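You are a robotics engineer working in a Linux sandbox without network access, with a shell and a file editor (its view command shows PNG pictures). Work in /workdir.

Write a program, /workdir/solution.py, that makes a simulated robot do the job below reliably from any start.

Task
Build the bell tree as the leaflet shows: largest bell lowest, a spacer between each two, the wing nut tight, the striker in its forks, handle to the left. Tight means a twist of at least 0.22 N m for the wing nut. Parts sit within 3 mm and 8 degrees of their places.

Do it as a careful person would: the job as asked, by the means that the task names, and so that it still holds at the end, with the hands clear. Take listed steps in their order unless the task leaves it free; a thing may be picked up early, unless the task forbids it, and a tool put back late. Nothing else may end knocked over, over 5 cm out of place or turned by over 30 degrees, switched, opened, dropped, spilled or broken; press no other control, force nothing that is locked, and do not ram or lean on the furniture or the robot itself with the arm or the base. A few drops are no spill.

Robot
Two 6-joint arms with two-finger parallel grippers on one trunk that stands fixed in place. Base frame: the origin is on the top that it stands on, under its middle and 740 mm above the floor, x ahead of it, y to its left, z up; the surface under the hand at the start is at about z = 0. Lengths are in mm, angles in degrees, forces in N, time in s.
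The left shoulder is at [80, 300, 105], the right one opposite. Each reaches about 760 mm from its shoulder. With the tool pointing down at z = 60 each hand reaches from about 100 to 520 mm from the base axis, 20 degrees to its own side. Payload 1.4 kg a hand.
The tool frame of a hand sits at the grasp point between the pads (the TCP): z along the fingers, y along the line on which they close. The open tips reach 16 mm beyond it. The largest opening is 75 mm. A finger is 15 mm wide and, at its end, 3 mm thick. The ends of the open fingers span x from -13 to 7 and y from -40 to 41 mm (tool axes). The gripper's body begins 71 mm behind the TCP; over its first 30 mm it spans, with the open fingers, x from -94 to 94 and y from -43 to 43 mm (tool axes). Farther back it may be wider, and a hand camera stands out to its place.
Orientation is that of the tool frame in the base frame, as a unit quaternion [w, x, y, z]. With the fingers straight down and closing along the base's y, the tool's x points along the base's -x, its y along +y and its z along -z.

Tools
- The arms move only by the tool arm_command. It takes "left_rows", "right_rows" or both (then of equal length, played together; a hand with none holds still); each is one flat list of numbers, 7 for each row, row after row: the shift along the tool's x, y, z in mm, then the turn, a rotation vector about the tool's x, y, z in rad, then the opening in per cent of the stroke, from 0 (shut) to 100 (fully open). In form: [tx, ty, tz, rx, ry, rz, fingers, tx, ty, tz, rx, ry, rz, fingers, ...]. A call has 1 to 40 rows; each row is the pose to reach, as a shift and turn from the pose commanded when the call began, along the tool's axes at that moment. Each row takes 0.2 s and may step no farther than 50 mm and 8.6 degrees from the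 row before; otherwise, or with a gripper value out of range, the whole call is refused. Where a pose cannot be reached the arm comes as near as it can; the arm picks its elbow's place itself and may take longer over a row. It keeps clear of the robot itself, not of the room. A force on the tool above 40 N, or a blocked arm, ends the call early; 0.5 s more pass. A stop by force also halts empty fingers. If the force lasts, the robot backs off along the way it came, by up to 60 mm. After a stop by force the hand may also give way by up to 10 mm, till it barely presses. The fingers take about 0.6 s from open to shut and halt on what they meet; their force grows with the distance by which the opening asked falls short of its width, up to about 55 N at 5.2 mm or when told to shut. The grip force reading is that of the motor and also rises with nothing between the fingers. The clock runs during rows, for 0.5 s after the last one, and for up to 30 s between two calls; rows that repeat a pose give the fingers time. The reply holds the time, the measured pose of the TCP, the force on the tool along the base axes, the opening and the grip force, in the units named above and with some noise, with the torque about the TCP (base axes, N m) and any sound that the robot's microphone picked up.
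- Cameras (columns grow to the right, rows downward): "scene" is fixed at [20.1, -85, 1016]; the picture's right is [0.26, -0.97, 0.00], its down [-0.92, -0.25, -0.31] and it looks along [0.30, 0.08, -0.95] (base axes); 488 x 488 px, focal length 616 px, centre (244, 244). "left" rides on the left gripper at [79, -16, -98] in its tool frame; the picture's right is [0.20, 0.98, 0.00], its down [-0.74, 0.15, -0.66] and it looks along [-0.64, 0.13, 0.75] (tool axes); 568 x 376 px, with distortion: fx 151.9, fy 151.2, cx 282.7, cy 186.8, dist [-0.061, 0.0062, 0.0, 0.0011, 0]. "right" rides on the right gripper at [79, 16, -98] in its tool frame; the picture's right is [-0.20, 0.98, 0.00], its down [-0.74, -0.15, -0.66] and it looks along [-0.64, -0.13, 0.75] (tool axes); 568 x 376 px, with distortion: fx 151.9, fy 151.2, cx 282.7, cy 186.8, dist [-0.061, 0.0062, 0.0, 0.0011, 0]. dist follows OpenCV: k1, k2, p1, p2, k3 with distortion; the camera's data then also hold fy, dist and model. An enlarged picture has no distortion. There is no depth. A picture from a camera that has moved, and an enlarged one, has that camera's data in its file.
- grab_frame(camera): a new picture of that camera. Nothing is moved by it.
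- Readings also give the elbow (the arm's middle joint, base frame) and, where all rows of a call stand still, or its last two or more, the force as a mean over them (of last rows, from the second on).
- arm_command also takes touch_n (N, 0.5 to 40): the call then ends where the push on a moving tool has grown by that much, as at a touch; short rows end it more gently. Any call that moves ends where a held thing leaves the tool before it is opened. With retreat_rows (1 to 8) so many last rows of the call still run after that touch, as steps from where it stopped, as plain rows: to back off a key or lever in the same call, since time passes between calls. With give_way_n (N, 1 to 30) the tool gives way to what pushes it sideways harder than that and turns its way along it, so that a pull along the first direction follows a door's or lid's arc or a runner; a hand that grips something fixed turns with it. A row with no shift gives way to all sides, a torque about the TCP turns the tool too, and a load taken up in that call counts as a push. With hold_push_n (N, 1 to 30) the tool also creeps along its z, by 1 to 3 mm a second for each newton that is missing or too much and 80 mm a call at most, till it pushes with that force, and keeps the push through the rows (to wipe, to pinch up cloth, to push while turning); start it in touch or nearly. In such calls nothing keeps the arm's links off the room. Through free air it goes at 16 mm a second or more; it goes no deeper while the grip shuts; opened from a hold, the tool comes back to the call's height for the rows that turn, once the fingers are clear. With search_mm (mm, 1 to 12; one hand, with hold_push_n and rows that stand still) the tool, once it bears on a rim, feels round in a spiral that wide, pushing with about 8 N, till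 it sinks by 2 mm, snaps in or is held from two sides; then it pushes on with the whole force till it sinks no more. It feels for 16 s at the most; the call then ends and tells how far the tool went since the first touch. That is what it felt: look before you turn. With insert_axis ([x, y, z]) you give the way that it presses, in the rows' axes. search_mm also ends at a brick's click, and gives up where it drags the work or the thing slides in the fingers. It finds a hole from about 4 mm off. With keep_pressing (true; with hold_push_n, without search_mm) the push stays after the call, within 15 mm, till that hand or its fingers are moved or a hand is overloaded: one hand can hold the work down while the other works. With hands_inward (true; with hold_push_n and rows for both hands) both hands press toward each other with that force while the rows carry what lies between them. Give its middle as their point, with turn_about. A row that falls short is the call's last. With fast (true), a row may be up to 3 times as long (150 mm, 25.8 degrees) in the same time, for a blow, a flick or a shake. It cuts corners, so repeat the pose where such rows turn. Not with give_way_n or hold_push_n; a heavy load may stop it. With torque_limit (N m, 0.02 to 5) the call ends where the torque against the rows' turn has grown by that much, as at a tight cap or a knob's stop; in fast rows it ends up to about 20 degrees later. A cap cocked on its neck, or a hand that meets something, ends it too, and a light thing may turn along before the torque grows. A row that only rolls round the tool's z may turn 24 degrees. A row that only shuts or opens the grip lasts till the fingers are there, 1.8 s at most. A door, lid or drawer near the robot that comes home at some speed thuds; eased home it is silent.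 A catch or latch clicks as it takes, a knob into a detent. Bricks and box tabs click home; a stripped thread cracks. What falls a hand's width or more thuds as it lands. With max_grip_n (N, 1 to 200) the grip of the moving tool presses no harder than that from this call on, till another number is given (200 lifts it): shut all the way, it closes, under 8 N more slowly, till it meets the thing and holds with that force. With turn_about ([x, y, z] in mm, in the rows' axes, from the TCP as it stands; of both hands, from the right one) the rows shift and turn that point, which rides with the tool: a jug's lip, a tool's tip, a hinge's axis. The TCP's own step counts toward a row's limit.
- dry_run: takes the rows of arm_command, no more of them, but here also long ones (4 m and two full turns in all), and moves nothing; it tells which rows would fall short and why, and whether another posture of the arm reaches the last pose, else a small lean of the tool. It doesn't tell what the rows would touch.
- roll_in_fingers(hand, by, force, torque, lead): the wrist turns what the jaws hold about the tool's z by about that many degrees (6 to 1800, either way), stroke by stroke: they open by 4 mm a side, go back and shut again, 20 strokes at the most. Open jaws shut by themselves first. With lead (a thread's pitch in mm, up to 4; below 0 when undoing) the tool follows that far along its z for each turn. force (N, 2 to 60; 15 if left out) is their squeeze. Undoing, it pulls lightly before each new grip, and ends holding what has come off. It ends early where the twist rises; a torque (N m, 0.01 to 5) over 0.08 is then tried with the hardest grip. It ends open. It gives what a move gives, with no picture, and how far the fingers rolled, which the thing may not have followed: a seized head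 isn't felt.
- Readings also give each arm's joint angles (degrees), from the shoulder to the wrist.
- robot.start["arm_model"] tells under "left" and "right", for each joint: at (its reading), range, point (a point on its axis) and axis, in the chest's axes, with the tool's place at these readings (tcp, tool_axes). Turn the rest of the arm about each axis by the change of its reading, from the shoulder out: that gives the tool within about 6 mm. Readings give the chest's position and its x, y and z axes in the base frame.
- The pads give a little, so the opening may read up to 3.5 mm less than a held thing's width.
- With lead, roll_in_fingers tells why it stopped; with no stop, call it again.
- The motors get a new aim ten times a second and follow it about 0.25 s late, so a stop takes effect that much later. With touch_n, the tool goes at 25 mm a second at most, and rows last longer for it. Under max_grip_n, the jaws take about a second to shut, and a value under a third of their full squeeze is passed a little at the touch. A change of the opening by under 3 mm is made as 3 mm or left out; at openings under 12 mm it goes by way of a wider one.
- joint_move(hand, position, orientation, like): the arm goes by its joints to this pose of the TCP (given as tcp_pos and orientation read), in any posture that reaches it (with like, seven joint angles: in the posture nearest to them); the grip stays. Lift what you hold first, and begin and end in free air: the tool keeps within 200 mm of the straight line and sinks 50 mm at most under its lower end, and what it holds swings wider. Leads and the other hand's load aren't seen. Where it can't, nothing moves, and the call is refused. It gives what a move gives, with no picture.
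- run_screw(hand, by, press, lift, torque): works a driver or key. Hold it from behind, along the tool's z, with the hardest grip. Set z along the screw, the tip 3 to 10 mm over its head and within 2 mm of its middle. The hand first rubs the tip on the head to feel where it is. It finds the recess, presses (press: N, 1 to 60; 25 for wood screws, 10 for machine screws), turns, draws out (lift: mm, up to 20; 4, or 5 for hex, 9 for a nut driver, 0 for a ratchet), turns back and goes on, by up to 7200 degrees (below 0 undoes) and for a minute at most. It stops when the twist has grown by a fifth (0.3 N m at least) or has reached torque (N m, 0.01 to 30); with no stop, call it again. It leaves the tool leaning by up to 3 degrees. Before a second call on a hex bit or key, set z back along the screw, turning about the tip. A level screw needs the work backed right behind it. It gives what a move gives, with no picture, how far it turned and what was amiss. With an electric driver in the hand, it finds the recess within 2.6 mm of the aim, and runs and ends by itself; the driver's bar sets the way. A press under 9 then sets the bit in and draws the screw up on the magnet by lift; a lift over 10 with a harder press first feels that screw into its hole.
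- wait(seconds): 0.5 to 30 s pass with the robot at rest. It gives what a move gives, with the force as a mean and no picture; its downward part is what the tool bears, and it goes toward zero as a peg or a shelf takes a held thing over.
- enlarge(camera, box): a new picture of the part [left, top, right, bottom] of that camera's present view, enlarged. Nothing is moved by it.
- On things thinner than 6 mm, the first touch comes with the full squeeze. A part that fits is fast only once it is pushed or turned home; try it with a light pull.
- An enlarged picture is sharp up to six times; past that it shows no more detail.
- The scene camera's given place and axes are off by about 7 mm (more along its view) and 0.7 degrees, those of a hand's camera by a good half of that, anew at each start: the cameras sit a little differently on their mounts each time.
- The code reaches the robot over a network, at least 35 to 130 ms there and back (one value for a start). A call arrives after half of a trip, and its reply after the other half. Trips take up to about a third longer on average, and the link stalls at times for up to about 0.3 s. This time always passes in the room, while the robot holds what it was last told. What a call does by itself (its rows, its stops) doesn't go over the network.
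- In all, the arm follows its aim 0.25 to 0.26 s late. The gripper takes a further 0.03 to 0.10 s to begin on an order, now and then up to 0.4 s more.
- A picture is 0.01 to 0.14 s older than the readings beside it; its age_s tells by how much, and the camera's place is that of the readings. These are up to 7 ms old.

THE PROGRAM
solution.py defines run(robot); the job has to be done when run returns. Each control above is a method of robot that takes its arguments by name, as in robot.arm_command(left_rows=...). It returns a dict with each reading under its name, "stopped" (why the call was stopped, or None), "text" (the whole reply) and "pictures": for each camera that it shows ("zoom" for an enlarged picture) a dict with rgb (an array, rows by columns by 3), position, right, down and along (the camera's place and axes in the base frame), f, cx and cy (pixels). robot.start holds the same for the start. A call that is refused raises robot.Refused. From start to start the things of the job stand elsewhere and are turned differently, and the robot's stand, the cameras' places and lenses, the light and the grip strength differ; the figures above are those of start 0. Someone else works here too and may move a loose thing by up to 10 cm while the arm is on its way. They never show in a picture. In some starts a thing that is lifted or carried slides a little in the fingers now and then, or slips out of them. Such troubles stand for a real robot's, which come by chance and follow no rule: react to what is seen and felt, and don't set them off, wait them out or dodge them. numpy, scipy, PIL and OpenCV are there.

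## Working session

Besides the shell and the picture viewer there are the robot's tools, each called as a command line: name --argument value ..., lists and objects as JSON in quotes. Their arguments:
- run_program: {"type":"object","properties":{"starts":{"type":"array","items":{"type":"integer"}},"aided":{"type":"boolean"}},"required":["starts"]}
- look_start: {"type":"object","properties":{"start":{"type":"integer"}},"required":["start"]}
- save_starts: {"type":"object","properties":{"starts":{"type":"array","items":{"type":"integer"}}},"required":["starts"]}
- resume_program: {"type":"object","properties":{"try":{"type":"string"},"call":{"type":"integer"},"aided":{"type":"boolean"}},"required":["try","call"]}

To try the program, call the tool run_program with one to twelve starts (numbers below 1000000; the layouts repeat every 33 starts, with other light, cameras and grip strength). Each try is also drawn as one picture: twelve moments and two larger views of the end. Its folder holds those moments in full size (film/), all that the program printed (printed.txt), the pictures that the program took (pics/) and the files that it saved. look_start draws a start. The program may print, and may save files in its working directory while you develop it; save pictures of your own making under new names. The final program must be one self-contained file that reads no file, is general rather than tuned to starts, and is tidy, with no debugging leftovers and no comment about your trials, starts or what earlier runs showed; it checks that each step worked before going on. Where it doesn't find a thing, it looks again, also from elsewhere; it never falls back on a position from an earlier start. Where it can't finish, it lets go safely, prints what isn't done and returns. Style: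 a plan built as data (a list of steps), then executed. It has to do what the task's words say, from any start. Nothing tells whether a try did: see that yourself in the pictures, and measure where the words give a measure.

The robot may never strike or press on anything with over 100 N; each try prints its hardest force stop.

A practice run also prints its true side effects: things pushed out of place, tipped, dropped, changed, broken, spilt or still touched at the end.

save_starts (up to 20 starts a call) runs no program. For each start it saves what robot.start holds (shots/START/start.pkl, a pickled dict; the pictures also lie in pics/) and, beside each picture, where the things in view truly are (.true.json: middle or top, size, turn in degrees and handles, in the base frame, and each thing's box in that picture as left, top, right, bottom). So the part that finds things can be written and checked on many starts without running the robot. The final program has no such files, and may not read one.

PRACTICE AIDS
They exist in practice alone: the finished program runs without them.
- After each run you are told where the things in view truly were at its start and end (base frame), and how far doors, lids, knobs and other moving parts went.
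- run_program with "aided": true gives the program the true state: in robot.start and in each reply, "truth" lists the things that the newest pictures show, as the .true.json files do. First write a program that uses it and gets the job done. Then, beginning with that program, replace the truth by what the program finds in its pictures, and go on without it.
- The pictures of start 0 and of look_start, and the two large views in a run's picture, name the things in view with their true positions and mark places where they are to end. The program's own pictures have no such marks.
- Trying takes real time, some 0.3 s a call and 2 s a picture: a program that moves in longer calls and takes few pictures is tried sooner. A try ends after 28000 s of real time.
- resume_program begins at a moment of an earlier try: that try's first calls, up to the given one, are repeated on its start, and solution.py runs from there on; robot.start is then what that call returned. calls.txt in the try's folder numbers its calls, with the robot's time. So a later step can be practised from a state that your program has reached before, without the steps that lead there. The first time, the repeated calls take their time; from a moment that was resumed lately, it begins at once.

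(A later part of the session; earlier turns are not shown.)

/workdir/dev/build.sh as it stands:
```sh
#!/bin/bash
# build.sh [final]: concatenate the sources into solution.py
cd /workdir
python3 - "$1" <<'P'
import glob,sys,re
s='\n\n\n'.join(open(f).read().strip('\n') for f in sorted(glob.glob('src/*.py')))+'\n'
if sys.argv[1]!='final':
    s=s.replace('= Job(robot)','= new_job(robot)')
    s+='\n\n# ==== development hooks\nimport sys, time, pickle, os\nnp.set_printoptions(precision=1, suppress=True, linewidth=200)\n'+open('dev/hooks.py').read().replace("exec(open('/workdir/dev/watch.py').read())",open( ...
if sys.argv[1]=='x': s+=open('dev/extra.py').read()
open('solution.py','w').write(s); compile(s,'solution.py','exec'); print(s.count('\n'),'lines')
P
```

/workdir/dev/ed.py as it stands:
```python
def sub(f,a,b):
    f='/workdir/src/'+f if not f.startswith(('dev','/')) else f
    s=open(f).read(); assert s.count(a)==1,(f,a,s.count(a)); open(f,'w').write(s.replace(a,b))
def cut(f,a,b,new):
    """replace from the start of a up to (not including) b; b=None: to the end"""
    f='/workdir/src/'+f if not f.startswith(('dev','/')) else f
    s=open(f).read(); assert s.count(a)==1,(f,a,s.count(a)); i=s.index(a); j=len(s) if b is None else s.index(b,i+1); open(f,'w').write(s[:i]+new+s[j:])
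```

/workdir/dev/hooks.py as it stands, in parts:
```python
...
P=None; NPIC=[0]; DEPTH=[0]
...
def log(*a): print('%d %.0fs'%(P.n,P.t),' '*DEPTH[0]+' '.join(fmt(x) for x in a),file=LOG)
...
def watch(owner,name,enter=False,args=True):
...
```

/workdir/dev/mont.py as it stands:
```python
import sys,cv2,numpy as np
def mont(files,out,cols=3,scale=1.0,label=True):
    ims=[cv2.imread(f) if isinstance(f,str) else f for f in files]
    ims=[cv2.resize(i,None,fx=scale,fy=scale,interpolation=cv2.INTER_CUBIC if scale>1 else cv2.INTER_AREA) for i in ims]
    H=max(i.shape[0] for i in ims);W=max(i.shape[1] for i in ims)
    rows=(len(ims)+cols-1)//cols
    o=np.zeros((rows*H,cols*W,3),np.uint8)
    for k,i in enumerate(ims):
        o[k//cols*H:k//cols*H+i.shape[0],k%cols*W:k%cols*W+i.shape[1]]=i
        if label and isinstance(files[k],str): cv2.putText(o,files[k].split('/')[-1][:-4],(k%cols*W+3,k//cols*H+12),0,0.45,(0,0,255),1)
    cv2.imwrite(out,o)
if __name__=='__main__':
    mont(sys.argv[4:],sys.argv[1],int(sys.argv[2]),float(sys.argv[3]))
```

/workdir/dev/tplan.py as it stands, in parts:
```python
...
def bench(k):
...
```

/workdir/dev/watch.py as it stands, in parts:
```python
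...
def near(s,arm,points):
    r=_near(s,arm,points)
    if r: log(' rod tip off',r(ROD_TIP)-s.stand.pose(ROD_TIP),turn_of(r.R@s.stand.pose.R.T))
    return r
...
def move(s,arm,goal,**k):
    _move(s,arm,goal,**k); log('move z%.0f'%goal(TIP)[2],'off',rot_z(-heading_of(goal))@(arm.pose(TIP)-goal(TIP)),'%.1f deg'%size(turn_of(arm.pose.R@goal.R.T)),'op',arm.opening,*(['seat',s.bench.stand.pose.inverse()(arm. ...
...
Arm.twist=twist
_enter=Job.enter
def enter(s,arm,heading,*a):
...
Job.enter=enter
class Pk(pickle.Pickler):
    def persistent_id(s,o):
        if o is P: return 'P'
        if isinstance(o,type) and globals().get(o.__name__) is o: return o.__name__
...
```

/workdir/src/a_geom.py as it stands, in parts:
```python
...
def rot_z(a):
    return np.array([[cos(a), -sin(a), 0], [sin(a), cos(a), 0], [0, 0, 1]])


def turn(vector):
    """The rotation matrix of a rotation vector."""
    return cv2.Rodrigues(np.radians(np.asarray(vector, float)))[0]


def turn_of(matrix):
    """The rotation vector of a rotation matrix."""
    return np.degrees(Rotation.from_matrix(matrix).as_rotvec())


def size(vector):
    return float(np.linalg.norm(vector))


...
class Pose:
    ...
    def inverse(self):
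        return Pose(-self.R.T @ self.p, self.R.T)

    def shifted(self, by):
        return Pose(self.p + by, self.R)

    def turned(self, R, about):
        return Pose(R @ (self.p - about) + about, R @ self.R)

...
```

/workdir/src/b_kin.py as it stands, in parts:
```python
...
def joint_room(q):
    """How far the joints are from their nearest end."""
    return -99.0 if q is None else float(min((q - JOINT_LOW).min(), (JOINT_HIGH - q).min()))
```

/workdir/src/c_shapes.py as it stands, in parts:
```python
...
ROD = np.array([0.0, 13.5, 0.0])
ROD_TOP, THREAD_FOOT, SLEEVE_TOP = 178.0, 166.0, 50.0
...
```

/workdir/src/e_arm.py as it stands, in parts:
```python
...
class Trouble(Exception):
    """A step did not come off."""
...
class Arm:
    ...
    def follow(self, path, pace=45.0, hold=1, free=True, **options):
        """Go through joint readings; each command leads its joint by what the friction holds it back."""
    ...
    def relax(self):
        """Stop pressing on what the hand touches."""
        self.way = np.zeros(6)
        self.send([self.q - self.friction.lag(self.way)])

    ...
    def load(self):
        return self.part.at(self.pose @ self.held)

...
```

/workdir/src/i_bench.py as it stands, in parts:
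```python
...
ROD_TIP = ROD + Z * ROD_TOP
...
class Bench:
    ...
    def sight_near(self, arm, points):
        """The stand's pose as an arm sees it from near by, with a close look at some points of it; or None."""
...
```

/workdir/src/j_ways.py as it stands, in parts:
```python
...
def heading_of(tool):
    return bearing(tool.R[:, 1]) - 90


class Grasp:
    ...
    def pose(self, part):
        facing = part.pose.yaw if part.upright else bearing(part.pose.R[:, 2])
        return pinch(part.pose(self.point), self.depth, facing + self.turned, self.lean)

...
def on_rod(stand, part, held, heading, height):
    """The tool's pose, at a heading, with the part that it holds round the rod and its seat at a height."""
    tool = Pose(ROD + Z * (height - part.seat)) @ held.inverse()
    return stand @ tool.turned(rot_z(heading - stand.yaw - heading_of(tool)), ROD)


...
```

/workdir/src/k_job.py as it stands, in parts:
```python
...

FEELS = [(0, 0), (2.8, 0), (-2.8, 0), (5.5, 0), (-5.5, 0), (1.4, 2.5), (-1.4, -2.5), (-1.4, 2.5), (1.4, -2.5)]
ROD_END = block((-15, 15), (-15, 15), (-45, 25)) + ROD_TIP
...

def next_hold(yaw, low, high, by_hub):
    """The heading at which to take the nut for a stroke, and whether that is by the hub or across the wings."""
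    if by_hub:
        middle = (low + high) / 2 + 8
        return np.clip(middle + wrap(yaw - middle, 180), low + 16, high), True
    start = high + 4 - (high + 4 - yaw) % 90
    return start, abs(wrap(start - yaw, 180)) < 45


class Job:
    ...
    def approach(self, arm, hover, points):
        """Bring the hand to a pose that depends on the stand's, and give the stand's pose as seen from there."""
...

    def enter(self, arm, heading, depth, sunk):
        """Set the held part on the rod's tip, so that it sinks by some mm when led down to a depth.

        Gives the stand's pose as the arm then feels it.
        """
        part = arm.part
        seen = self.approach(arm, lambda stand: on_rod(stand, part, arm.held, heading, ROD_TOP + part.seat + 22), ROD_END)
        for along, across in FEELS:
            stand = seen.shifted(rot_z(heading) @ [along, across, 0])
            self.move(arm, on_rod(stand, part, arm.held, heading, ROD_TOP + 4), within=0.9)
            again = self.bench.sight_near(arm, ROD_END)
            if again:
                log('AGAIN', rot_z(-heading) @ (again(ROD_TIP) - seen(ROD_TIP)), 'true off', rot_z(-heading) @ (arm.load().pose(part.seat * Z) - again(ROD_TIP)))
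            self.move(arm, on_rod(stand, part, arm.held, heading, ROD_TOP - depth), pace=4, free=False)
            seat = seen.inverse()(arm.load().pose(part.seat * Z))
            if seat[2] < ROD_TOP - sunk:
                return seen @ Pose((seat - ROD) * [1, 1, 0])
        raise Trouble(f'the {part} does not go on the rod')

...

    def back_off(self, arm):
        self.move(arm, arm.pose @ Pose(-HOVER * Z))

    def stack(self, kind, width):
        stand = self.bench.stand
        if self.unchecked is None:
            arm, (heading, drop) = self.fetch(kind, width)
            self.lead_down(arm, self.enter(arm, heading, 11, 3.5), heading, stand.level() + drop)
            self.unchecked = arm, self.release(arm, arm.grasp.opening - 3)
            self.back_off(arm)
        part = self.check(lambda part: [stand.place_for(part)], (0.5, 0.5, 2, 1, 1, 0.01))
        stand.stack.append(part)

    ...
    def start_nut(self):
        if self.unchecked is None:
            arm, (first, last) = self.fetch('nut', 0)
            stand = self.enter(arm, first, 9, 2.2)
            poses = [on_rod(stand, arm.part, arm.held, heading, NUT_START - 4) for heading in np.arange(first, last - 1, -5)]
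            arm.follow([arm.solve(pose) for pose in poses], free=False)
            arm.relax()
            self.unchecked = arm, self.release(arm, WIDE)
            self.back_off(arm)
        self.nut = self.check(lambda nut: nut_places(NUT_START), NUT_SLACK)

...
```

```bash
cd /workdir
python3 - <<'E'
import sys; sys.path.insert(0,'dev')
from ed import *
cut('k_job.py',"    def enter(self, arm, heading, depth, sunk):","    def back_off(self, arm):",'''    def feel_tip(self, arm, stand, heading, aside):
        """Line the held part up by sight with a point beside the rod's axis, and press it lightly down.

        Gives the stand's pose as last seen, and the height that the part has come to.
        """
        aside = rot_z(heading) @ [*aside, 0]
        for _ in range(4):
            self.move(arm, on_rod(stand.shifted(aside), arm.part, arm.held, heading, ROD_TOP + 4), within=0.8)
            stand = self.bench.sight_near(arm, ROD_END) or stand
            if size(seat_at(stand.shifted(aside), arm)[:2]) < 0.9 + size(aside) / 4:
                break
        self.move(arm, on_rod(stand.shifted(aside), arm.part, arm.held, heading, ROD_TOP - 10), pace=4, free=False)
        return stand, seat_at(stand, arm)[2]

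    def enter(self, arm, heading):
        """Set the held part on the rod's tip; gives the stand's pose as seen from there."""
        part, sunk = arm.part, ROD_TOP - 5.5
        stand = self.approach(arm, lambda stand: on_rod(stand, part, arm.held, heading, ROD_TOP + part.seat + 22), ROD_END)
        if part.kind == 'nut':
            stand, tip = self.feel_tip(arm, stand, heading, (0, 5))
            sunk = tip - 2.2
        for aside in FEELS:
            stand, height = self.feel_tip(arm, stand, heading, aside)
            if height < sunk:
                return stand
        raise Trouble(f'the {part} does not go on the rod')

    def wobble(self, arm, stand, heading):
        """Rock the held part once round the rod under a light push, so that an edge that has caught comes free."""
        height, forward = seat_at(stand, arm)[2] - 6, rot_z(heading) @ X
        centred, poses = on_rod(stand, arm.part, arm.held, heading, height), []
        for angle in range(0, 400, 30):
            out = 3 * rot_z(heading + angle) @ X
            poses.append(centred.turned(turn(np.cross(Z, out + forward)), stand(ROD + Z * height)).shifted(out - forward))
        arm.follow([q for q in map(arm.solve, poses) if joint_room(q) > 0], free=False)

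    def lead_down(self, arm, stand, heading, end):
        """Lead the held part down the rod by stretches, to a height."""
        catches = 0
        while catches < 4:
            height = max(seat_at(stand, arm)[2] - 24, end)
            self.move(arm, on_rod(stand, arm.part, arm.held, heading, height), pace=12, free=False)
            if seat_at(stand, arm)[2] > height + 7:
                catches += 1
                self.wobble(arm, stand, heading)
            elif height == end:
                return
        if seat_at(stand, arm)[2] > min(end + 20, THREAD_FOOT - 6):
            raise Trouble(f'the {arm.part} sticks on the rod')
        arm.relax()

''')
sub('k_job.py',"self.enter(arm, heading, 11, 3.5)","self.enter(arm, heading)")
sub('k_job.py',"self.enter(arm, first, 9, 2.2)","self.enter(arm, first)")
sub('k_job.py',"FEELS = [(0, 0), (2.8, 0), (-2.8, 0), (5.5, 0), (-5.5, 0), (1.4, 2.5), (-1.4, -2.5), (-1.4, 2.5), (1.4, -2.5)]",
"FEELS = [(0, 0), (-1.2, 0), (1.5, 0), (-0.5, 1.6), (-0.5, -1.6), (-3, 0), (3, 0)]")
sub('k_job.py',"def next_hold(",'''def seat_at(stand, arm):
    """Where the seat of the part that an arm holds is, in the stand's axes from the foot of the rod."""
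    return stand.inverse()(arm.load().pose(arm.part.seat * Z)) - ROD


def next_hold(''')
cut('dev/watch.py',"_enter=Job.enter","class Pk(","""_feel=Job.feel_tip
def feel_tip(s,arm,stand,heading,aside):
    n=P.n; r=_feel(s,arm,stand,heading,aside)
    log('FEEL',arm.part.kind,arm,'h%.0f lean %d'%(heading,arm.grasp.lean),aside,'->',rot_z(r[0].yaw-heading)@seat_at(r[0],arm),'calls',P.n-n); return r
Job.feel_tip=feel_tip
watch(Job,'wobble',args=False)
""")
sub('dev/watch.py',"    if r: log(' rod tip off',r(ROD_TIP)-s.stand.pose(ROD_TIP),turn_of(r.R@s.stand.pose.R.T))","    if r and arm.part: log(' seat',rot_z(r.yaw-heading_of(arm.pose))@seat_at(r,arm))")
E
dev/build.sh
```

```text
2379 lines
```

resume_program --try "026_start14" --call 66

```text
start 14: the program ran to its end; ended at 854 s after 668 calls; force stops 0; side effects: none; picture: runs/030_start14/film.png
truly, at the start (base frame, mm): bell tree stand middle [392.0, -124.0, 89.0], turned 23.0 degrees; cup bell middle [605.0, -189.0, 18.0], turned -46.0 degrees; spacer middle [223.0, -196.0, 5.0], turned -9.0 degrees; cup bell middle [211.0, 131.0, 17.0], turned -36.0 degrees; spacer middle [216.0, -47.0, 5.0], turned -69.0 degrees; cup bell middle [584.0, -367.0, 16.0], turned -44.0 degrees; spacer middle [197.0, -117.0, 5.0], turned -24.0 degrees; cup bell middle [370.0, 95.0, 15.0], turned -23.0 degrees; spacer middle [79.0, -56.0, 5.0], turned 121.0 degrees; cup bell middle [662.0, -318.0, 14.0], turned -45.0 degrees; spacer middle [122.0, 96.0, 5.0], turned -49.0 degrees; cup bell middle [486.0, -264.0, 13.0], turned -47.0 degrees; striker middle [329.0, -389.0, 7.0], turned -8.0 degrees; wing nut middle [247.0, -19.0, 11.0], turned -52.0 degrees; leaflet middle [664.0, -12.0, 133.0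], turned -44.0 degrees
truly, at the end (base frame, mm): bell tree stand middle [392.0, -124.0, 89.0], turned 23.0 degrees; cup bell middle [387.0, -112.0, 44.0], turned -46.0 degrees; spacer middle [387.0, -112.0, 129.0], turned -59.0 degrees; cup bell middle [387.0, -112.0, 65.0], turned -102.0 degrees; spacer middle [387.0, -112.0, 87.0], turned -90.0 degrees; cup bell middle [387.0, -112.0, 87.0], turned -34.0 degrees; spacer middle [388.0, -112.0, 108.0], turned -13.0 degrees; cup bell middle [387.0, -111.0, 109.0], turned -58.0 degrees; spacer middle [386.0, -112.0, 150.0], turned 1.0 degrees; cup bell middle [387.0, -112.0, 131.0], turned -66.0 degrees; spacer middle [387.0, -112.0, 66.0], turned -140.0 degrees; cup bell middle [387.0, -112.0, 153.0], turned -37.0 degrees; striker middle [329.0, -389.0, 7.0], turned -8.0 degrees; wing nut middle [387.0, -112.0, 183.0], turned -174.0 degrees; leaflet middle [664.0, -12.0, 133.0], turned -44.0 degrees
Stopped: the nut is not seen on the rod. Not done: turn the wing nut tight; lay the striker in its forks; take the hands away.
```

```bash
cd /workdir; grep -E "STEP|FEEL|wobble|TROUBLE|STOP" runs/030_start14/log.txt | cut -c1-150 | head -60; awk '/STEP start the wing/{f=1} f' runs/030_start14/log.txt | cut -c1-190 | head -100
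```

```text
66 0s STEP put the 96 mm bell on the rod
107 133s  FEEL bell right h20 lean 35 [0 0] -> [ -0.2  -0.5 164.9] calls 19
109 138s wobble -> None  
118 148s STEP put a spacer on the 96 mm bell
164 202s  FEEL spacer right h-0 lean 35 [0 0] -> [ -0.6   0.3 168.3] calls 26
174 211s STEP put the 88 mm bell on the rod
208 252s  FEEL bell right h10 lean 35 [0 0] -> [ -0.7  -0.2 167.8] calls 13
218 261s STEP put a spacer on the 88 mm bell
250 298s  FEEL spacer right h10 lean 30 [0 0] -> [  0.5   0.2 167.4] calls 18
259 306s STEP put the 80 mm bell on the rod
307 355s  FEEL bell right h10 lean 35 [0 0] -> [  0.9  -0.7 169.7] calls 26
317 364s STEP put a spacer on the 80 mm bell
360 409s  FEEL spacer right h10 lean 30 [0 0] -> [  0.5   0.3 168.2] calls 25
368 416s STEP put the 72 mm bell on the rod
407 459s  FEEL bell right h10 lean 35 [0 0] -> [  1.8  -0.9 168.3] calls 15
415 466s STEP put a spacer on the 72 mm bell
435 492s  FEEL spacer right h10 lean 30 [0 0] -> [  1.1  -0.7 169.9] calls 5
442 498s STEP put the 64 mm bell on the rod
473 533s  FEEL bell right h-20 lean 50 [0 0] -> [  1.2  -0.6 175.3] calls 10
482 542s  FEEL bell right h-20 lean 50 [-1.20 0] -> [  1.6   1.1 177.4] calls 9
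487 546s  FEEL bell right h-20 lean 50 [1.50 0] -> [  2.    0.4 167.8] calls 5
489 552s wobble -> None  
496 556s STEP put a spacer on the 64 mm bell
540 609s  FEEL spacer right h-0 lean 35 [0 0] -> [  0.5  -0.5 170.5] calls 26
546 613s STEP put the 56 mm bell on the rod
588 661s  FEEL bell right h10 lean 35 [0 0] -> [  1.5  -0.3 169.1] calls 24
590 666s wobble -> None  
597 670s STEP start the wing nut on the thread
625 706s  FEEL nut right h60 lean 35 [0 5] -> [  0.4   5.3 177.3] calls 10
641 722s  FEEL nut right h60 lean 35 [0 0] -> [  0.6   0.3 171.9] calls 16
648 729s STEP turn the wing nut tight
659 747s TROUBLE in follow_nut the nut is not seen on the rod 0.55/33 0.43/48 0.33/19 0.47/27 0.27/14 0.34/19 0.41/20 0.37/19 0.41/21
673 767s TROUBLE in follow_nut the nut is not seen on the rod 0.57/31 0.40/38 0.38/22 0.43/27 0.38/21 0.43/24 0.37/18 0.35/18 0.31/16
687 787s TROUBLE in follow_nut the nut is not seen on the rod 0.53/31 0.47/50 0.38/21 0.52/32 0.29/15 0.35/20 0.37/18 0.35/18 0.35/18
701 807s TROUBLE in follow_nut the nut is not seen on the rod 0.48/29 0.38/42 0.48/27 0.45/28 0.35/19 0.46/26 0.41/20 0.41/21 0.39/20
715 827s TROUBLE in follow_nut the nut is not seen on the rod 0.48/27 0.41/41 0.38/21 0.49/29 0.35/18 0.37/21 0.36/18 0.42/22 0.37/19
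729 847s TROUBLE in follow_nut the nut is not seen on the rod 0.57/34 0.44/46 0.38/22 0.52/30 0.33/17 0.31/18 0.35/17 0.38/20 0.36/18
597 670s STEP start the wing nut on the thread
597 670s > take nut<[247.  -20.4  -2. ] y-52 t0> right lean 35 turned 180 at [0.  0.  5.5]
599 678s   inspect -> nut<[252.  -22.5  -2.5] y-52 t0> 0.84/53 0.74/95 
599 678s  confirm right nut<[252.  -22.5  -2.5] y-52 t0> -> True  
600 680s  move z25 off [ 0.9 -0.6  1.3] 0.4 deg op 34.90 F [0.1 0.7 1.6]
601 680s  refit nut moved [-0.8  1.3 -0.1] turn [ 0.6 -0.3 -3.3] 0.71/85
602 681s  move z8 off [ 1.5 -0.3  0.4] 0.9 deg op 34.90 F [2.9 1.3 0.5]
603 681s  refit nut moved [-1.5  0.5  0.5] turn [-0.1  0.1 -1.1] 0.66/82
608 687s  move z3 off [0.1 0.3 0.3] 0.1 deg op 34.90 F [-1.  -1.8 -1.3]
610 690s  move z48 off [-1.8  1.9 -1.7] 0.5 deg op 15.80 F [-0.2 -0.6 -1.7]
611 690s   refit nut moved [-0.4  0.2  0.1] turn [0.6 0.8 0.4] 0.66/63
611 690s  sight_held -> True 0.83/48 0.71/85 0.73/47 0.66/82 0.76/35 0.66/63 
611 690s > enter right 59.79
613 695s   refit nut moved [ 0.1  0.1 -0.3] turn [ 0.6 -0.7  0. ] 0.65/62
613 695s  sight_held -> True 0.67/33 0.65/62 
615 695s  sight_near -> <[ 395.  -127.8   -0.1] y23 t0> 0.87/535 0.87/535 
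615 695s   seat [  3.3   2.2 200. ]
622 703s  move z187 off [1.2 0.7 1.1] 0.4 deg op 15.80 F [-2.2 -1.7 -1.9]
624 703s  sight_near -> <[ 393.9 -125.9    0.7] y24 t0> 0.85/346 0.84/493 
624 703s   seat [  0.7   3.7 182.3]
625 706s  move z174 off [0.2 0.3 9.3] 1.5 deg op 15.80 seat [ -3.5   4.6 177.9] F [1.9 0.2 4.6]
625 706s  FEEL nut right h60 lean 35 [0 5] -> [  0.4   5.3 177.3] calls 10
632 714s  move z188 off [0.4 0.4 0.2] 0.4 deg op 15.80 F [-1.7 -0.7 -2.6]
634 714s  sight_near -> <[ 394.8 -127.1    0.6] y24 t0> 0.84/492 0.84/492 
634 714s   seat [  0.9   1.4 182.2]
638 719s  move z187 off [-0.1  0.6  0. ] 0.2 deg op 15.80 F [-1.  -1.1 -2.6]
640 719s  sight_near -> <[ 394.4 -126.1    0.8] y23 t0> 0.85/497 0.85/497 
640 719s   seat [ -0.4   0.1 181.8]
641 722s  move z174 off [0.6 0.3 3.9] 0.3 deg op 15.80 seat [ -0.7   0.5 172.7] F [ 2.9 -0.7  4.4]
641 722s  FEEL nut right h60 lean 35 [0 0] -> [  0.6   0.3 171.9] calls 16
641 722s enter -> <[ 394.4 -126.1    0.8] y23 t0>  cpu 4
645 729s move z214 off [ 2.6 -1.4  1.1] 0.3 deg op 62.10 F [-0.7 -1.  -2.1]
647 729s  sight_near -> <[ 394.1 -123.7    0.3] y24 t1> 0.89/351 0.84/422 
648 729s  refit nut moved [-0.2 -0.5 -1. ] turn [-0.5  1.   3.5] 0.60/57
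648 729s  refit nut moved [-0.4 -0.6 -0.9] turn [  0.3   1.7 -15.9] 0.65/62
648 729s  refit nut moved [-0.2 -0.7 -1. ] turn [0.5 0.6 8.8] 0.38/47
648 729s  refit nut moved [-0.2 -0.5 -0.9] turn [0.3 1.  3.1] 0.38/48
648 729s  refit nut moved [-0.2 -0.6 -0.9] turn [  0.7   0.9 -13.1] 0.38/48
648 729s  refit nut moved [-0.3 -0.5 -0.9] turn [ 0.5  0.8 -0.5] 0.37/42
648 729s  refit nut moved [-0.2 -0.6 -1. ] turn [ 1.1  0.3 12.1] 0.43/38
648 729s  refit nut moved [-0.  -0.7 -1.1] turn [-0.2  0.4  2.9] 0.69/55
648 729s  refit nut moved [-0.1 -0.7 -1. ] turn [1.7 1.2 3.7] 0.91/74
648 729s sight_fitted -> <[ -0.4  13.1 173. ] y164 t2> 0.73/36 0.91/74 0.74/31 0.49/25 0.39/19 0.48/24 0.41/21 0.48/21 0.75/33 0.96/43 
648 729s STEP turn the wing nut tight
648 729s turning_way -> [right 50 -26.14 85.86]  
653 738s sight_near -> <[ 395.9 -128.4    0.1] y25 t0> 0.79/444 0.79/444 
655 738s  sight_near -> <[ 395.5 -127.8   -0.3] y25 t0> 0.72/366 0.72/366 
656 738s  refit nut moved [ 0.   0.3 -1.6] turn [  0.6  -0.  -17.6] 0.89/107
656 738s  refit nut moved [-0.1  0.1 -1.5] turn [ 0.1 -0.3 -0.9] 0.35/33
656 738s  refit nut moved [-0.1  0.1 -1.5] turn [ 0.3 -0.2  1.3] 0.47/37
656 738s  refit nut moved [-0.1  0.1 -1.5] turn [ 0.2 -0.5  2.7] 0.31/28
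656 738s  refit nut moved [-0.   0.1 -1.7] turn [-1.3  1.4  4.7] 0.33/35
656 738s  refit nut moved [-0.2  0.1 -2.3] turn [-5.3 -0.4 19.9] 0.48/60
656 738s  refit nut moved [-0.2  0.3 -1.5] turn [-4.4  0.8  7.8] 0.53/67
656 738s  refit nut moved [ 0.3 -0.2 -1.7] turn [-2.5  0.1  6.7] 0.55/69
656 738s  refit nut moved [ 0.1  0.3 -1.6] turn [ 0.6 -0.1  2.4] 0.89/107
656 738s  refit nut moved [0.1 0.4 4.4] turn [  0.7  -0.  -17.6] 0.91/109
656 738s  refit nut moved [-0.1  0.1 -0.4] turn [ 0.2 -0.6 -0.9] 0.25/24
656 738s  refit nut moved [-0.1  0.1 -0.4] turn [0.5 0.  0.6] 0.28/23
656 738s  refit nut moved [-0.1  0.1 -0.5] turn [-0.5  0.   1.3] 0.31/27
656 738s  refit nut moved [-0.  -0.  -0.4] turn [-0.4 -0.1 -2.6] 0.27/27
656 738s  refit nut moved [-0.1  0.2  1.6] turn [ 0.7 -0.8 10. ] 0.41/50
656 738s  refit nut moved [ 0.2 -0.1  3.2] turn [-0.6 -0.4  6. ] 0.39/49
656 738s  refit nut moved [ 0.5 -0.5  4.3] turn [-1.9  0.5 12.1] 0.57/72
656 738s  refit nut moved [0.1 0.4 4.4] turn [ 0.7 -0.1  2.4] 0.90/108
656 738s sight_fitted -> <[  0.1  14.  172.4] y-18 t1> 0.90/52 0.90/108 0.34/19 0.45/23 0.35/21 0.26/15 0.61/33 0.49/25 0.54/27 0.82/41 0.90/52 0 cpu 2
657 744s move z179 off [-0.7  1.5 -2.7] 1.0 deg op 62.10 F [ 1.  -0.5  1.5]
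658 747s swing to 8 at 8 True Mz 0.06 op 62.10 F [-1.6 -2.2 -1.3] nut <[ 389.  -115.3  172.4] y8 t1>
659 747s  refit nut moved [ 0.7  0.2 -0.2] turn [0.  0.1 4.7] 0.43/48
659 747s  refit nut moved [ 0.2  1.1 -0.1] turn [-0.   0.   1.5] 0.26/32
659 747s  refit nut moved [-0.3  0.1 -0.1] turn [-0.  -0.1  4.2] 0.36/37
659 747s  refit nut moved [ 0.5  0.7 -0.2] turn [-0.   0.  -2.4] 0.22/31
659 747s  refit nut moved [ 0.4 -0.1 -0.2] turn [0.  0.  1.4] 0.26/35
659 747s  refit nut moved [-0.2  0.2 -0.2] turn [0.  0.  2.5] 0.25/39
659 747s  refit nut moved [ 0.8  1.2 -0.2] turn [-0.   0.   2.1] 0.25/37
659 747s  refit nut moved [ 0.4  0.4 -0.2] turn [ 0.  -0.   2.4] 0.25/39
659 747s TROUBLE in follow_nut the nut is not seen on the rod 0.55/33 0.43/48 0.33/19 0.47/27 0.27/14 0.34/19 0.41/20 0.37/19 0.41/21
659 747s > recover
664 754s turning_way -> [right 50 -26.78 85.22]  
667 759s sight_near -> <[ 396.5 -128.5   -0.4] y25 t0> 0.77/429 0.77/429 
669 759s  sight_near -> <[ 396.3 -127.    -0.7] y24 t1> 0.71/352 0.71/352 
670 759s  refit nut moved [ 0.1  0.4 -1.5] turn [  0.2   0.2 -16.8] 0.90/104
670 759s  refit nut moved [-0.1  0.1 -1.3] turn [ 0.8 -0.9 -1.5] 0.39/36
670 759s  refit nut moved [-0.1  0.1 -1.4] turn [ 0.  -0.1 -0.5] 0.45/35
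670 759s  refit nut moved [-0.1  0.1 -1.4] turn [ 0.2 -0.2  3.1] 0.28/24
670 759s  refit nut moved [-0.   0.  -1.6] turn [-1.8  2.   4.9] 0.35/36
670 759s  refit nut moved [-0.2  0.2 -2.5] turn [-4.2 -2.  17. ] 0.43/52
670 759s  refit nut moved [-0.   0.2 -1.5] turn [-4.4  0.5 -0.1] 0.56/68
670 759s  refit nut moved [ 0.3 -0.2 -1.6] turn [-2.8  0.2  6.5] 0.54/65
670 759s  refit nut moved [ 0.2  0.4 -1.5] turn [0.2 0.1 3.1] 0.91/105
670 759s  refit nut moved [0.2 0.4 4.5] turn [  0.2   0.2 -16.8] 0.90/104
670 759s  refit nut moved [-0.1  0.1 -0.3] turn [-0.4 -0.7  1. ] 0.30/27
670 759s  refit nut moved [-0.   0.1 -0.3] turn [1.  0.3 2.7] 0.28/22
670 759s  refit nut moved [-0.1  0.1 -0.3] turn [0.8 0.1 1.4] 0.37/31
670 759s  refit nut moved [ 0.   0.  -0.3] turn [ 0.7  0.2 -4.7] 0.24/22
670 759s  refit nut moved [-0.6  0.4  2.2] turn [-1.6 -2.1  5.8] 0.56/66
670 759s  refit nut moved [ 0.  -0.   2.2] turn [ 0.8  0.2 -3.1] 0.36/44
670 759s  refit nut moved [ 0.5 -0.4  4.3] turn [-1.7  1.  14.2] 0.55/66
670 759s  refit nut moved [0.2 0.4 4.5] turn [0.2 0.1 3.1] 0.89/103
670 759s sight_fitted -> <[  0.1  13.9 172.5] y163 t0> 0.86/50 0.89/103 0.31/17 0.41/21 0.25/15 0.25/14 0.47/26 0.48/24 0.52/26 0.84/42 0.86/50 0 
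```

```bash
cd /workdir; ls runs/030_start14/d06[4-5]*; ls runs/030_start14/pics | tail -3; python3 dev/mont.py /tmp/m.png 2 1.2 $(ls runs/030_start14/d0659*|head -1) $(ls runs/030_start14/d0656*|head -1) $(ls runs/030_start14/d0648*|head -1) $(ls runs/030_start14/d0611*|head -2|tail -1)
```

```text
runs/030_start14/d0640_258_sight_near.jpg
runs/030_start14/d0640_259_sight_near.jpg
runs/030_start14/d0647_260_sight_near.jpg
runs/030_start14/d0647_261_sight_near.jpg
runs/030_start14/d0648_262_sight_fitted.jpg
runs/030_start14/d0648_263_sight_fitted.jpg
runs/030_start14/d0648_264_sight_fitted.jpg
runs/030_start14/d0648_265_sight_fitted.jpg
runs/030_start14/d0648_266_sight_fitted.jpg
runs/030_start14/d0648_267_sight_fitted.jpg
runs/030_start14/d0648_268_sight_fitted.jpg
runs/030_start14/d0648_269_sight_fitted.jpg
runs/030_start14/d0648_270_sight_fitted.jpg
runs/030_start14/d0648_271_sight_fitted.jpg
runs/030_start14/d0653_272_sight_near.jpg
runs/030_start14/d0653_273_sight_near.jpg
runs/030_start14/d0655_274_sight_near.jpg
runs/030_start14/d0655_275_sight_near.jpg
runs/030_start14/d0656_276_sight_fitted.jpg
runs/030_start14/d0656_277_sight_fitted.jpg
runs/030_start14/d0656_278_sight_fitted.jpg
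runs/030_start14/d0656_279_sight_fitted.jpg
runs/030_start14/d0656_280_sight_fitted.jpg
runs/030_start14/d0656_281_sight_fitted.jpg
runs/030_start14/d0656_282_sight_fitted.jpg
runs/030_start14/d0656_283_sight_fitted.jpg
runs/030_start14/d0656_284_sight_fitted.jpg
runs/030_start14/d0656_285_sight_fitted.jpg
runs/030_start14/d0656_286_sight_fitted.jpg
runs/030_start14/d0656_287_sight_fitted.jpg
runs/030_start14/d0656_288_sight_fitted.jpg
runs/030_start14/d0656_289_sight_fitted.jpg
runs/030_start14/d0656_290_sight_fitted.jpg
runs/030_start14/d0656_291_sight_fitted.jpg
runs/030_start14/d0656_292_sight_fitted.jpg
runs/030_start14/d0656_293_sight_fitted.jpg
runs/030_start14/d0656_294_sight_fitted.jpg
runs/030_start14/d0659_295_follow_nut.jpg
runs/030_start14/d0659_296_follow_nut.jpg
runs/030_start14/d0659_297_follow_nut.jpg
runs/030_start14/d0659_298_follow_nut.jpg
runs/030_start14/d0659_299_follow_nut.jpg
runs/030_start14/d0659_300_follow_nut.jpg
runs/030_start14/d0659_301_follow_nut.jpg
runs/030_start14/d0659_302_follow_nut.jpg
runs/030_start14/d0659_303_follow_nut.jpg
780_zoom.png
783_zoom.json
783_zoom.png
```

View /tmp/m.png

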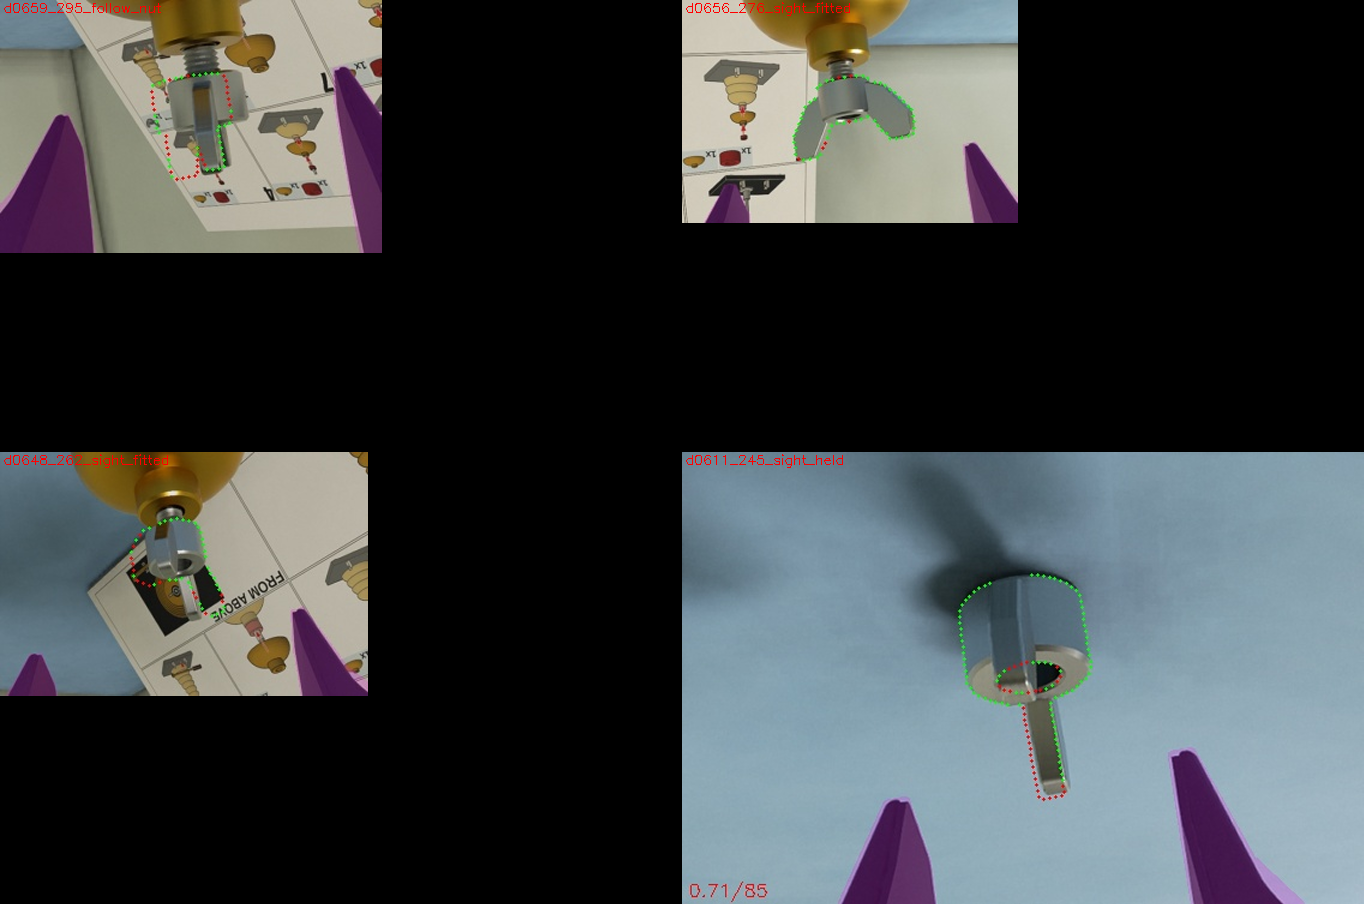

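```bash
cd /workdir; cat src/d_vision.py
```

```text
# ---------------------------------------------------------------- pictures

MIXES = {'gold': (0.5, 0.5, -1.0), 'red': (1.0, -1.0, 0.0), 'bright': (0.33, 0.33, 0.33), 'dark': (-0.33, -0.33, -0.33)}


class View:
    """A picture without distortion and the pose of its camera."""

    def __init__(self, picture, pose=None):
        self.rgb = np.asarray(picture['rgb'], np.float32)
        self.pose = pose or camera_pose(picture)
        self.f = float(picture['f'])
        self.centre = np.array([picture['cx'], picture['cy']], float) - 0.5
        self.shape = self.rgb.shape[:2]
        self.hidden = np.zeros(self.shape, np.uint8)
        self.maps = {}

    def depth(self, points):
        return (np.asarray(points, float) - self.pose.p) @ self.pose.R[:, 2]

    def project(self, points):
        v = (np.asarray(points, float) - self.pose.p) @ self.pose.R
        return v[..., :2] / np.maximum(v[..., 2:], 5.0) * self.f + self.centre

    def rays(self, pixels):
        v = (np.asarray(pixels, float) - self.centre) / self.f
        return unit(np.concatenate([v, np.ones_like(v[..., :1])], -1) @ self.pose.R.T)

    def within(self, pixels, border=2):
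        pixels = np.asarray(pixels)
        return ((pixels >= border) & (pixels <= np.array(self.shape[::-1]) - 1 - border)).all(-1)

    def outline(self, points):
        pixels = np.clip(self.project(points), -2e4, 2e4).astype(np.float32)
        return cv2.convexHull(pixels)[:, 0]

    def mask(self, points):
        mask = np.zeros(self.shape, np.uint8)
        if self.depth(points).max() > 5:
            cv2.fillConvexPoly(mask, np.round(self.outline(points) * 8).astype(np.int32), 1, shift=3)
        return mask

    def hide(self, points, margin=2):
        """Leave out of all fits what a convex body covers."""
        disc = cv2.getStructuringElement(cv2.MORPH_ELLIPSE, (2 * margin + 1,) * 2)
        self.hidden |= cv2.dilate(self.mask(points), disc)

    def shown(self, pixels):
        u = np.clip(np.round(pixels).astype(int), 0, np.array(self.shape[::-1]) - 1)
        return self.within(pixels) & (self.hidden[u[..., 1], u[..., 0]] == 0)

    def edge_map(self, edge):
        """A picture that falls by about 1 across an outline of that kind, from inside to outside."""
        if edge not in self.maps:
            level = cv2.blur(self.rgb.mean(2), (61, 61)) + 30
            image = self.rgb / level[..., None] * 2.2 if edge == 'any' else self.rgb @ np.float32(MIXES[edge]) / level * 1.5
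            self.maps[edge] = cv2.GaussianBlur(image, (0, 0), 0.7)
        return self.maps[edge]

    def grain(self, edge):
        if (edge, 'grain') not in self.maps:
            steps = np.atleast_3d(np.diff(self.edge_map(edge)[::4], axis=1))
            self.maps[edge, 'grain'] = float(np.median(np.linalg.norm(steps, axis=2)))
        return self.maps[edge, 'grain']

    def shrunk(self, factor):
        """The same view with its pixels larger by a factor."""
        (cx, cy), scale = (self.centre + 0.5) / factor, {'dsize': None, 'fx': 1 / factor, 'fy': 1 / factor}
        view = View({'rgb': cv2.resize(self.rgb, interpolation=cv2.INTER_AREA, **scale),
                     'f': self.f / factor, 'cx': cx, 'cy': cy}, self.pose)
        view.hidden = cv2.resize(self.hidden, interpolation=cv2.INTER_NEAREST, **scale)
        return view

    def slopes(self, edge, blur):
        if (edge, blur) not in self.maps:
            image = cv2.GaussianBlur(self.edge_map(edge), (0, 0), blur) * blur * 0.3
            self.maps[edge, blur] = cv2.Sobel(image, -1, 1, 0), cv2.Sobel(image, -1, 0, 1)
        return self.maps[edge, blur]


def camera_pose(picture):
    axes = np.column_stack([picture['right'], picture['down'], picture['along']])
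    return Pose(picture['position'], Rotation.from_matrix(axes).as_matrix())


def sample(image, pixels):
    pixels = np.asarray(pixels, np.float32)
    return cv2.remap(image, pixels[..., 0], pixels[..., 1], cv2.INTER_LINEAR, borderMode=cv2.BORDER_REPLICATE)


def inside_by(hull, pixels):
    """How far pixels lie inside a convex outline."""
    along = np.roll(hull, -1, 0) - hull
    keep = np.linalg.norm(along, axis=1) > 1e-3
    inward = unit(along[keep])[:, ::-1] * [-1, 1]
    return (pixels @ inward.T - (hull[keep] * inward).sum(1)).min(1, initial=1e6)


def trace(view, pieces, pose, spacing=5.0):
    """Points along the visible outline of each piece: (piece, points in the part's frame, pixels, normals)."""
    outlines = []
    for piece in pieces:
        world = pose(piece.points)
        facing = piece.facing is None or unit(view.pose.p - world.mean(0)) @ pose.R @ piece.facing > 0.2
        if facing and view.depth(world).min() > 10:
            pixels = view.project(world)
            order = cv2.convexHull(pixels.astype(np.float32), returnPoints=False)[:, 0]
            if len(order) > 2:
                outlines.append((piece, order, pixels[order], view.depth(world[order])))
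    traced = []
    for piece, order, hull, depth in outlines:
        if not piece.edge:
            continue
        along = np.roll(hull, -1, 0) - hull
        length = np.linalg.norm(along, axis=1) + 1e-9
        ends = np.cumsum(length)
        count = int(np.clip(ends[-1] / spacing, 12, 400))
        at = (np.arange(count) + 0.5) * ends[-1] / count
        i = np.searchsorted(ends, at)
        j = (i + 1) % len(order)
        share = 1 - (ends[i] - at) / length[i]
        pixels = hull[i] + along[i] * share[:, None]
        share = (share * depth[i] / (share * depth[i] + (1 - share) * depth[j]))[:, None]
        points = piece.points[order[i]] * (1 - share) + piece.points[order[j]] * share
        normals = unit(along[i])[:, ::-1] * [1, -1]
        keep = view.shown(pixels)
        for other, _, cover, _ in outlines:
            if other is not piece and other.layer >= piece.layer:
                keep &= inside_by(cover, pixels) < -1.5
        if keep.any():
            traced.append((piece, points[keep], pixels[keep], normals[keep]))
    return traced


def edge_offsets(view, edge, pixels, normals, reach):
    """How far along each normal the edge lies, and how strong it is."""
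    steps = np.arange(-reach - 1, reach + 1.01, 0.5)
    lines = pixels[:, None] + steps[None, :, None] * normals[:, None]
    across = normals[:, None, ::-1] * [1, -1]
    image = view.edge_map(edge)
    profile = sum(sample(image, lines + across * k) for k in (-1.5, 0, 1.5)) / 3
    fall = profile[:, :-2] - profile[:, 2:]
    fall = np.linalg.norm(fall, axis=2) if edge == 'any' else fall
    steps = steps[1:-1]
    peak = (fall[:, 1:-1] >= fall[:, :-2]) & (fall[:, 1:-1] > fall[:, 2:])
    merit = peak * np.sqrt(np.maximum(fall[:, 1:-1], 0)) * np.exp(-0.7 * (steps[1:-1] / reach) ** 2)
    i, k = np.arange(len(pixels)), merit.argmax(1) + 1
    a, b, c = fall[i, k - 1], fall[i, k], fall[i, k + 1]
    offsets = steps[k] + np.clip(0.25 * (a - c) / np.minimum(a - 2 * b + c, -1e-6), -0.3, 0.3)
    return offsets, np.where(merit.max(1) > 0, b - 2 * view.grain(edge), 0.0)


class Fit:
    """A part's pose as fitted to pictures, with the share of its outline that was found."""

    def __init__(self, pose, support, count, shares):
        self.pose, self.support, self.count, self.shares = pose, support, count, shares


def fit_outline(views, pieces, start, slack, prior=None, anchor=(0, 0, 0), reaches=(10, 6, 4, 2.5, 2, 2)):
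    """Move a part until its outline lies on the edges in the pictures.

    slack: how far the anchor (x, y, z) and the turn (about x, y, z) may be from the prior pose.
    """
    prior, pose, firm = prior or start, start, 1 / np.asarray(slack, float) ** 2
    shares = {}
    for reach in reaches:
        pivot, rows, misses, weights, shares = pose(anchor), [], [], [], {}
        for view in views:
            for piece, points, pixels, normals in trace(view, pieces, pose):
                offsets, strength = edge_offsets(view, piece.edge, pixels, normals, reach)
                world = pose(points)
                local = (world - view.pose.p) @ view.pose.R
                slope = np.c_[normals, -(normals * local[:, :2]).sum(1) / local[:, 2]] * view.f / local[:, 2:]
                slope = slope @ view.pose.R.T
                rows.append(np.c_[slope, np.radians(np.cross(world - pivot, slope))])
                misses.append(offsets)
                weights.append(np.clip((strength - 0.02) / 0.06, 0, 1) * piece.weight)
                shares.setdefault(piece, []).extend((strength > 0.03) & (np.abs(offsets) < 1.2))
        if not rows:
            break
        rows, misses, weights = np.vstack(rows), np.concatenate(misses), np.concatenate(weights)
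        away = np.r_[pivot - prior(anchor), turn_of(pose.R @ prior.R.T)]
        step = np.zeros(6)
        for scale in (1.0, 0.5, 0.3, 0.25):
            w = weights / (1 + ((misses - rows @ step) / (scale * reach)) ** 2) ** 2 / (0.45 * reach) ** 2
            normal = rows.T @ (rows * w[:, None]) + np.diag(firm)
            step = np.linalg.solve(normal, rows.T @ (w * misses) - firm * away)
        pose = pose.turned(turn(step[3:]), pivot).shifted(step[:3])
    found = np.concatenate([[]] + list(shares.values()))
    return Fit(pose, found.mean() if len(found) else 0.0, int(found.sum()),
               {piece: float(np.mean(hits)) for piece, hits in shares.items()})


def slide_outline(view, pieces, pose, reach):
    """Swing a part about the camera, by up to reach pixels, to where its outline meets the most edge."""
    reach = int(np.clip(reach, 6, 110))
    step = 2 + reach // 30
    blur = step + 0.5
    shifts = block(range(-reach, reach + 1, step), range(-reach, reach + 1, step), [0])[:, :2]
    merit, middle = np.zeros(len(shifts)), []
    for piece, _, pixels, normals in trace(view, pieces, pose, spacing=8.0):
        at = shifts[:, None] + pixels
        du, dv = (np.atleast_3d(sample(image, at)) for image in view.slopes(piece.edge, blur))
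        rise, cross = (du * n[:, :1] + dv * n[:, 1:] for n in (normals, normals[:, ::-1] * [1, -1]))
        fall = np.linalg.norm(rise, axis=2) if piece.edge == 'any' else -rise[..., 0]
        merit += (np.clip(fall - np.linalg.norm(cross, axis=2), 0, 0.5) * view.shown(at)).sum(1) * piece.weight
        middle.append(pixels)
    if not middle:
        return pose
    middle = np.vstack(middle).mean(0)
    best = shifts[np.argmax(merit * (1 - 0.15 * (shifts ** 2).sum(1) / reach ** 2))]
    return pose.turned(swing(view.rays(middle), view.rays(middle + best)), view.pose.p)
```

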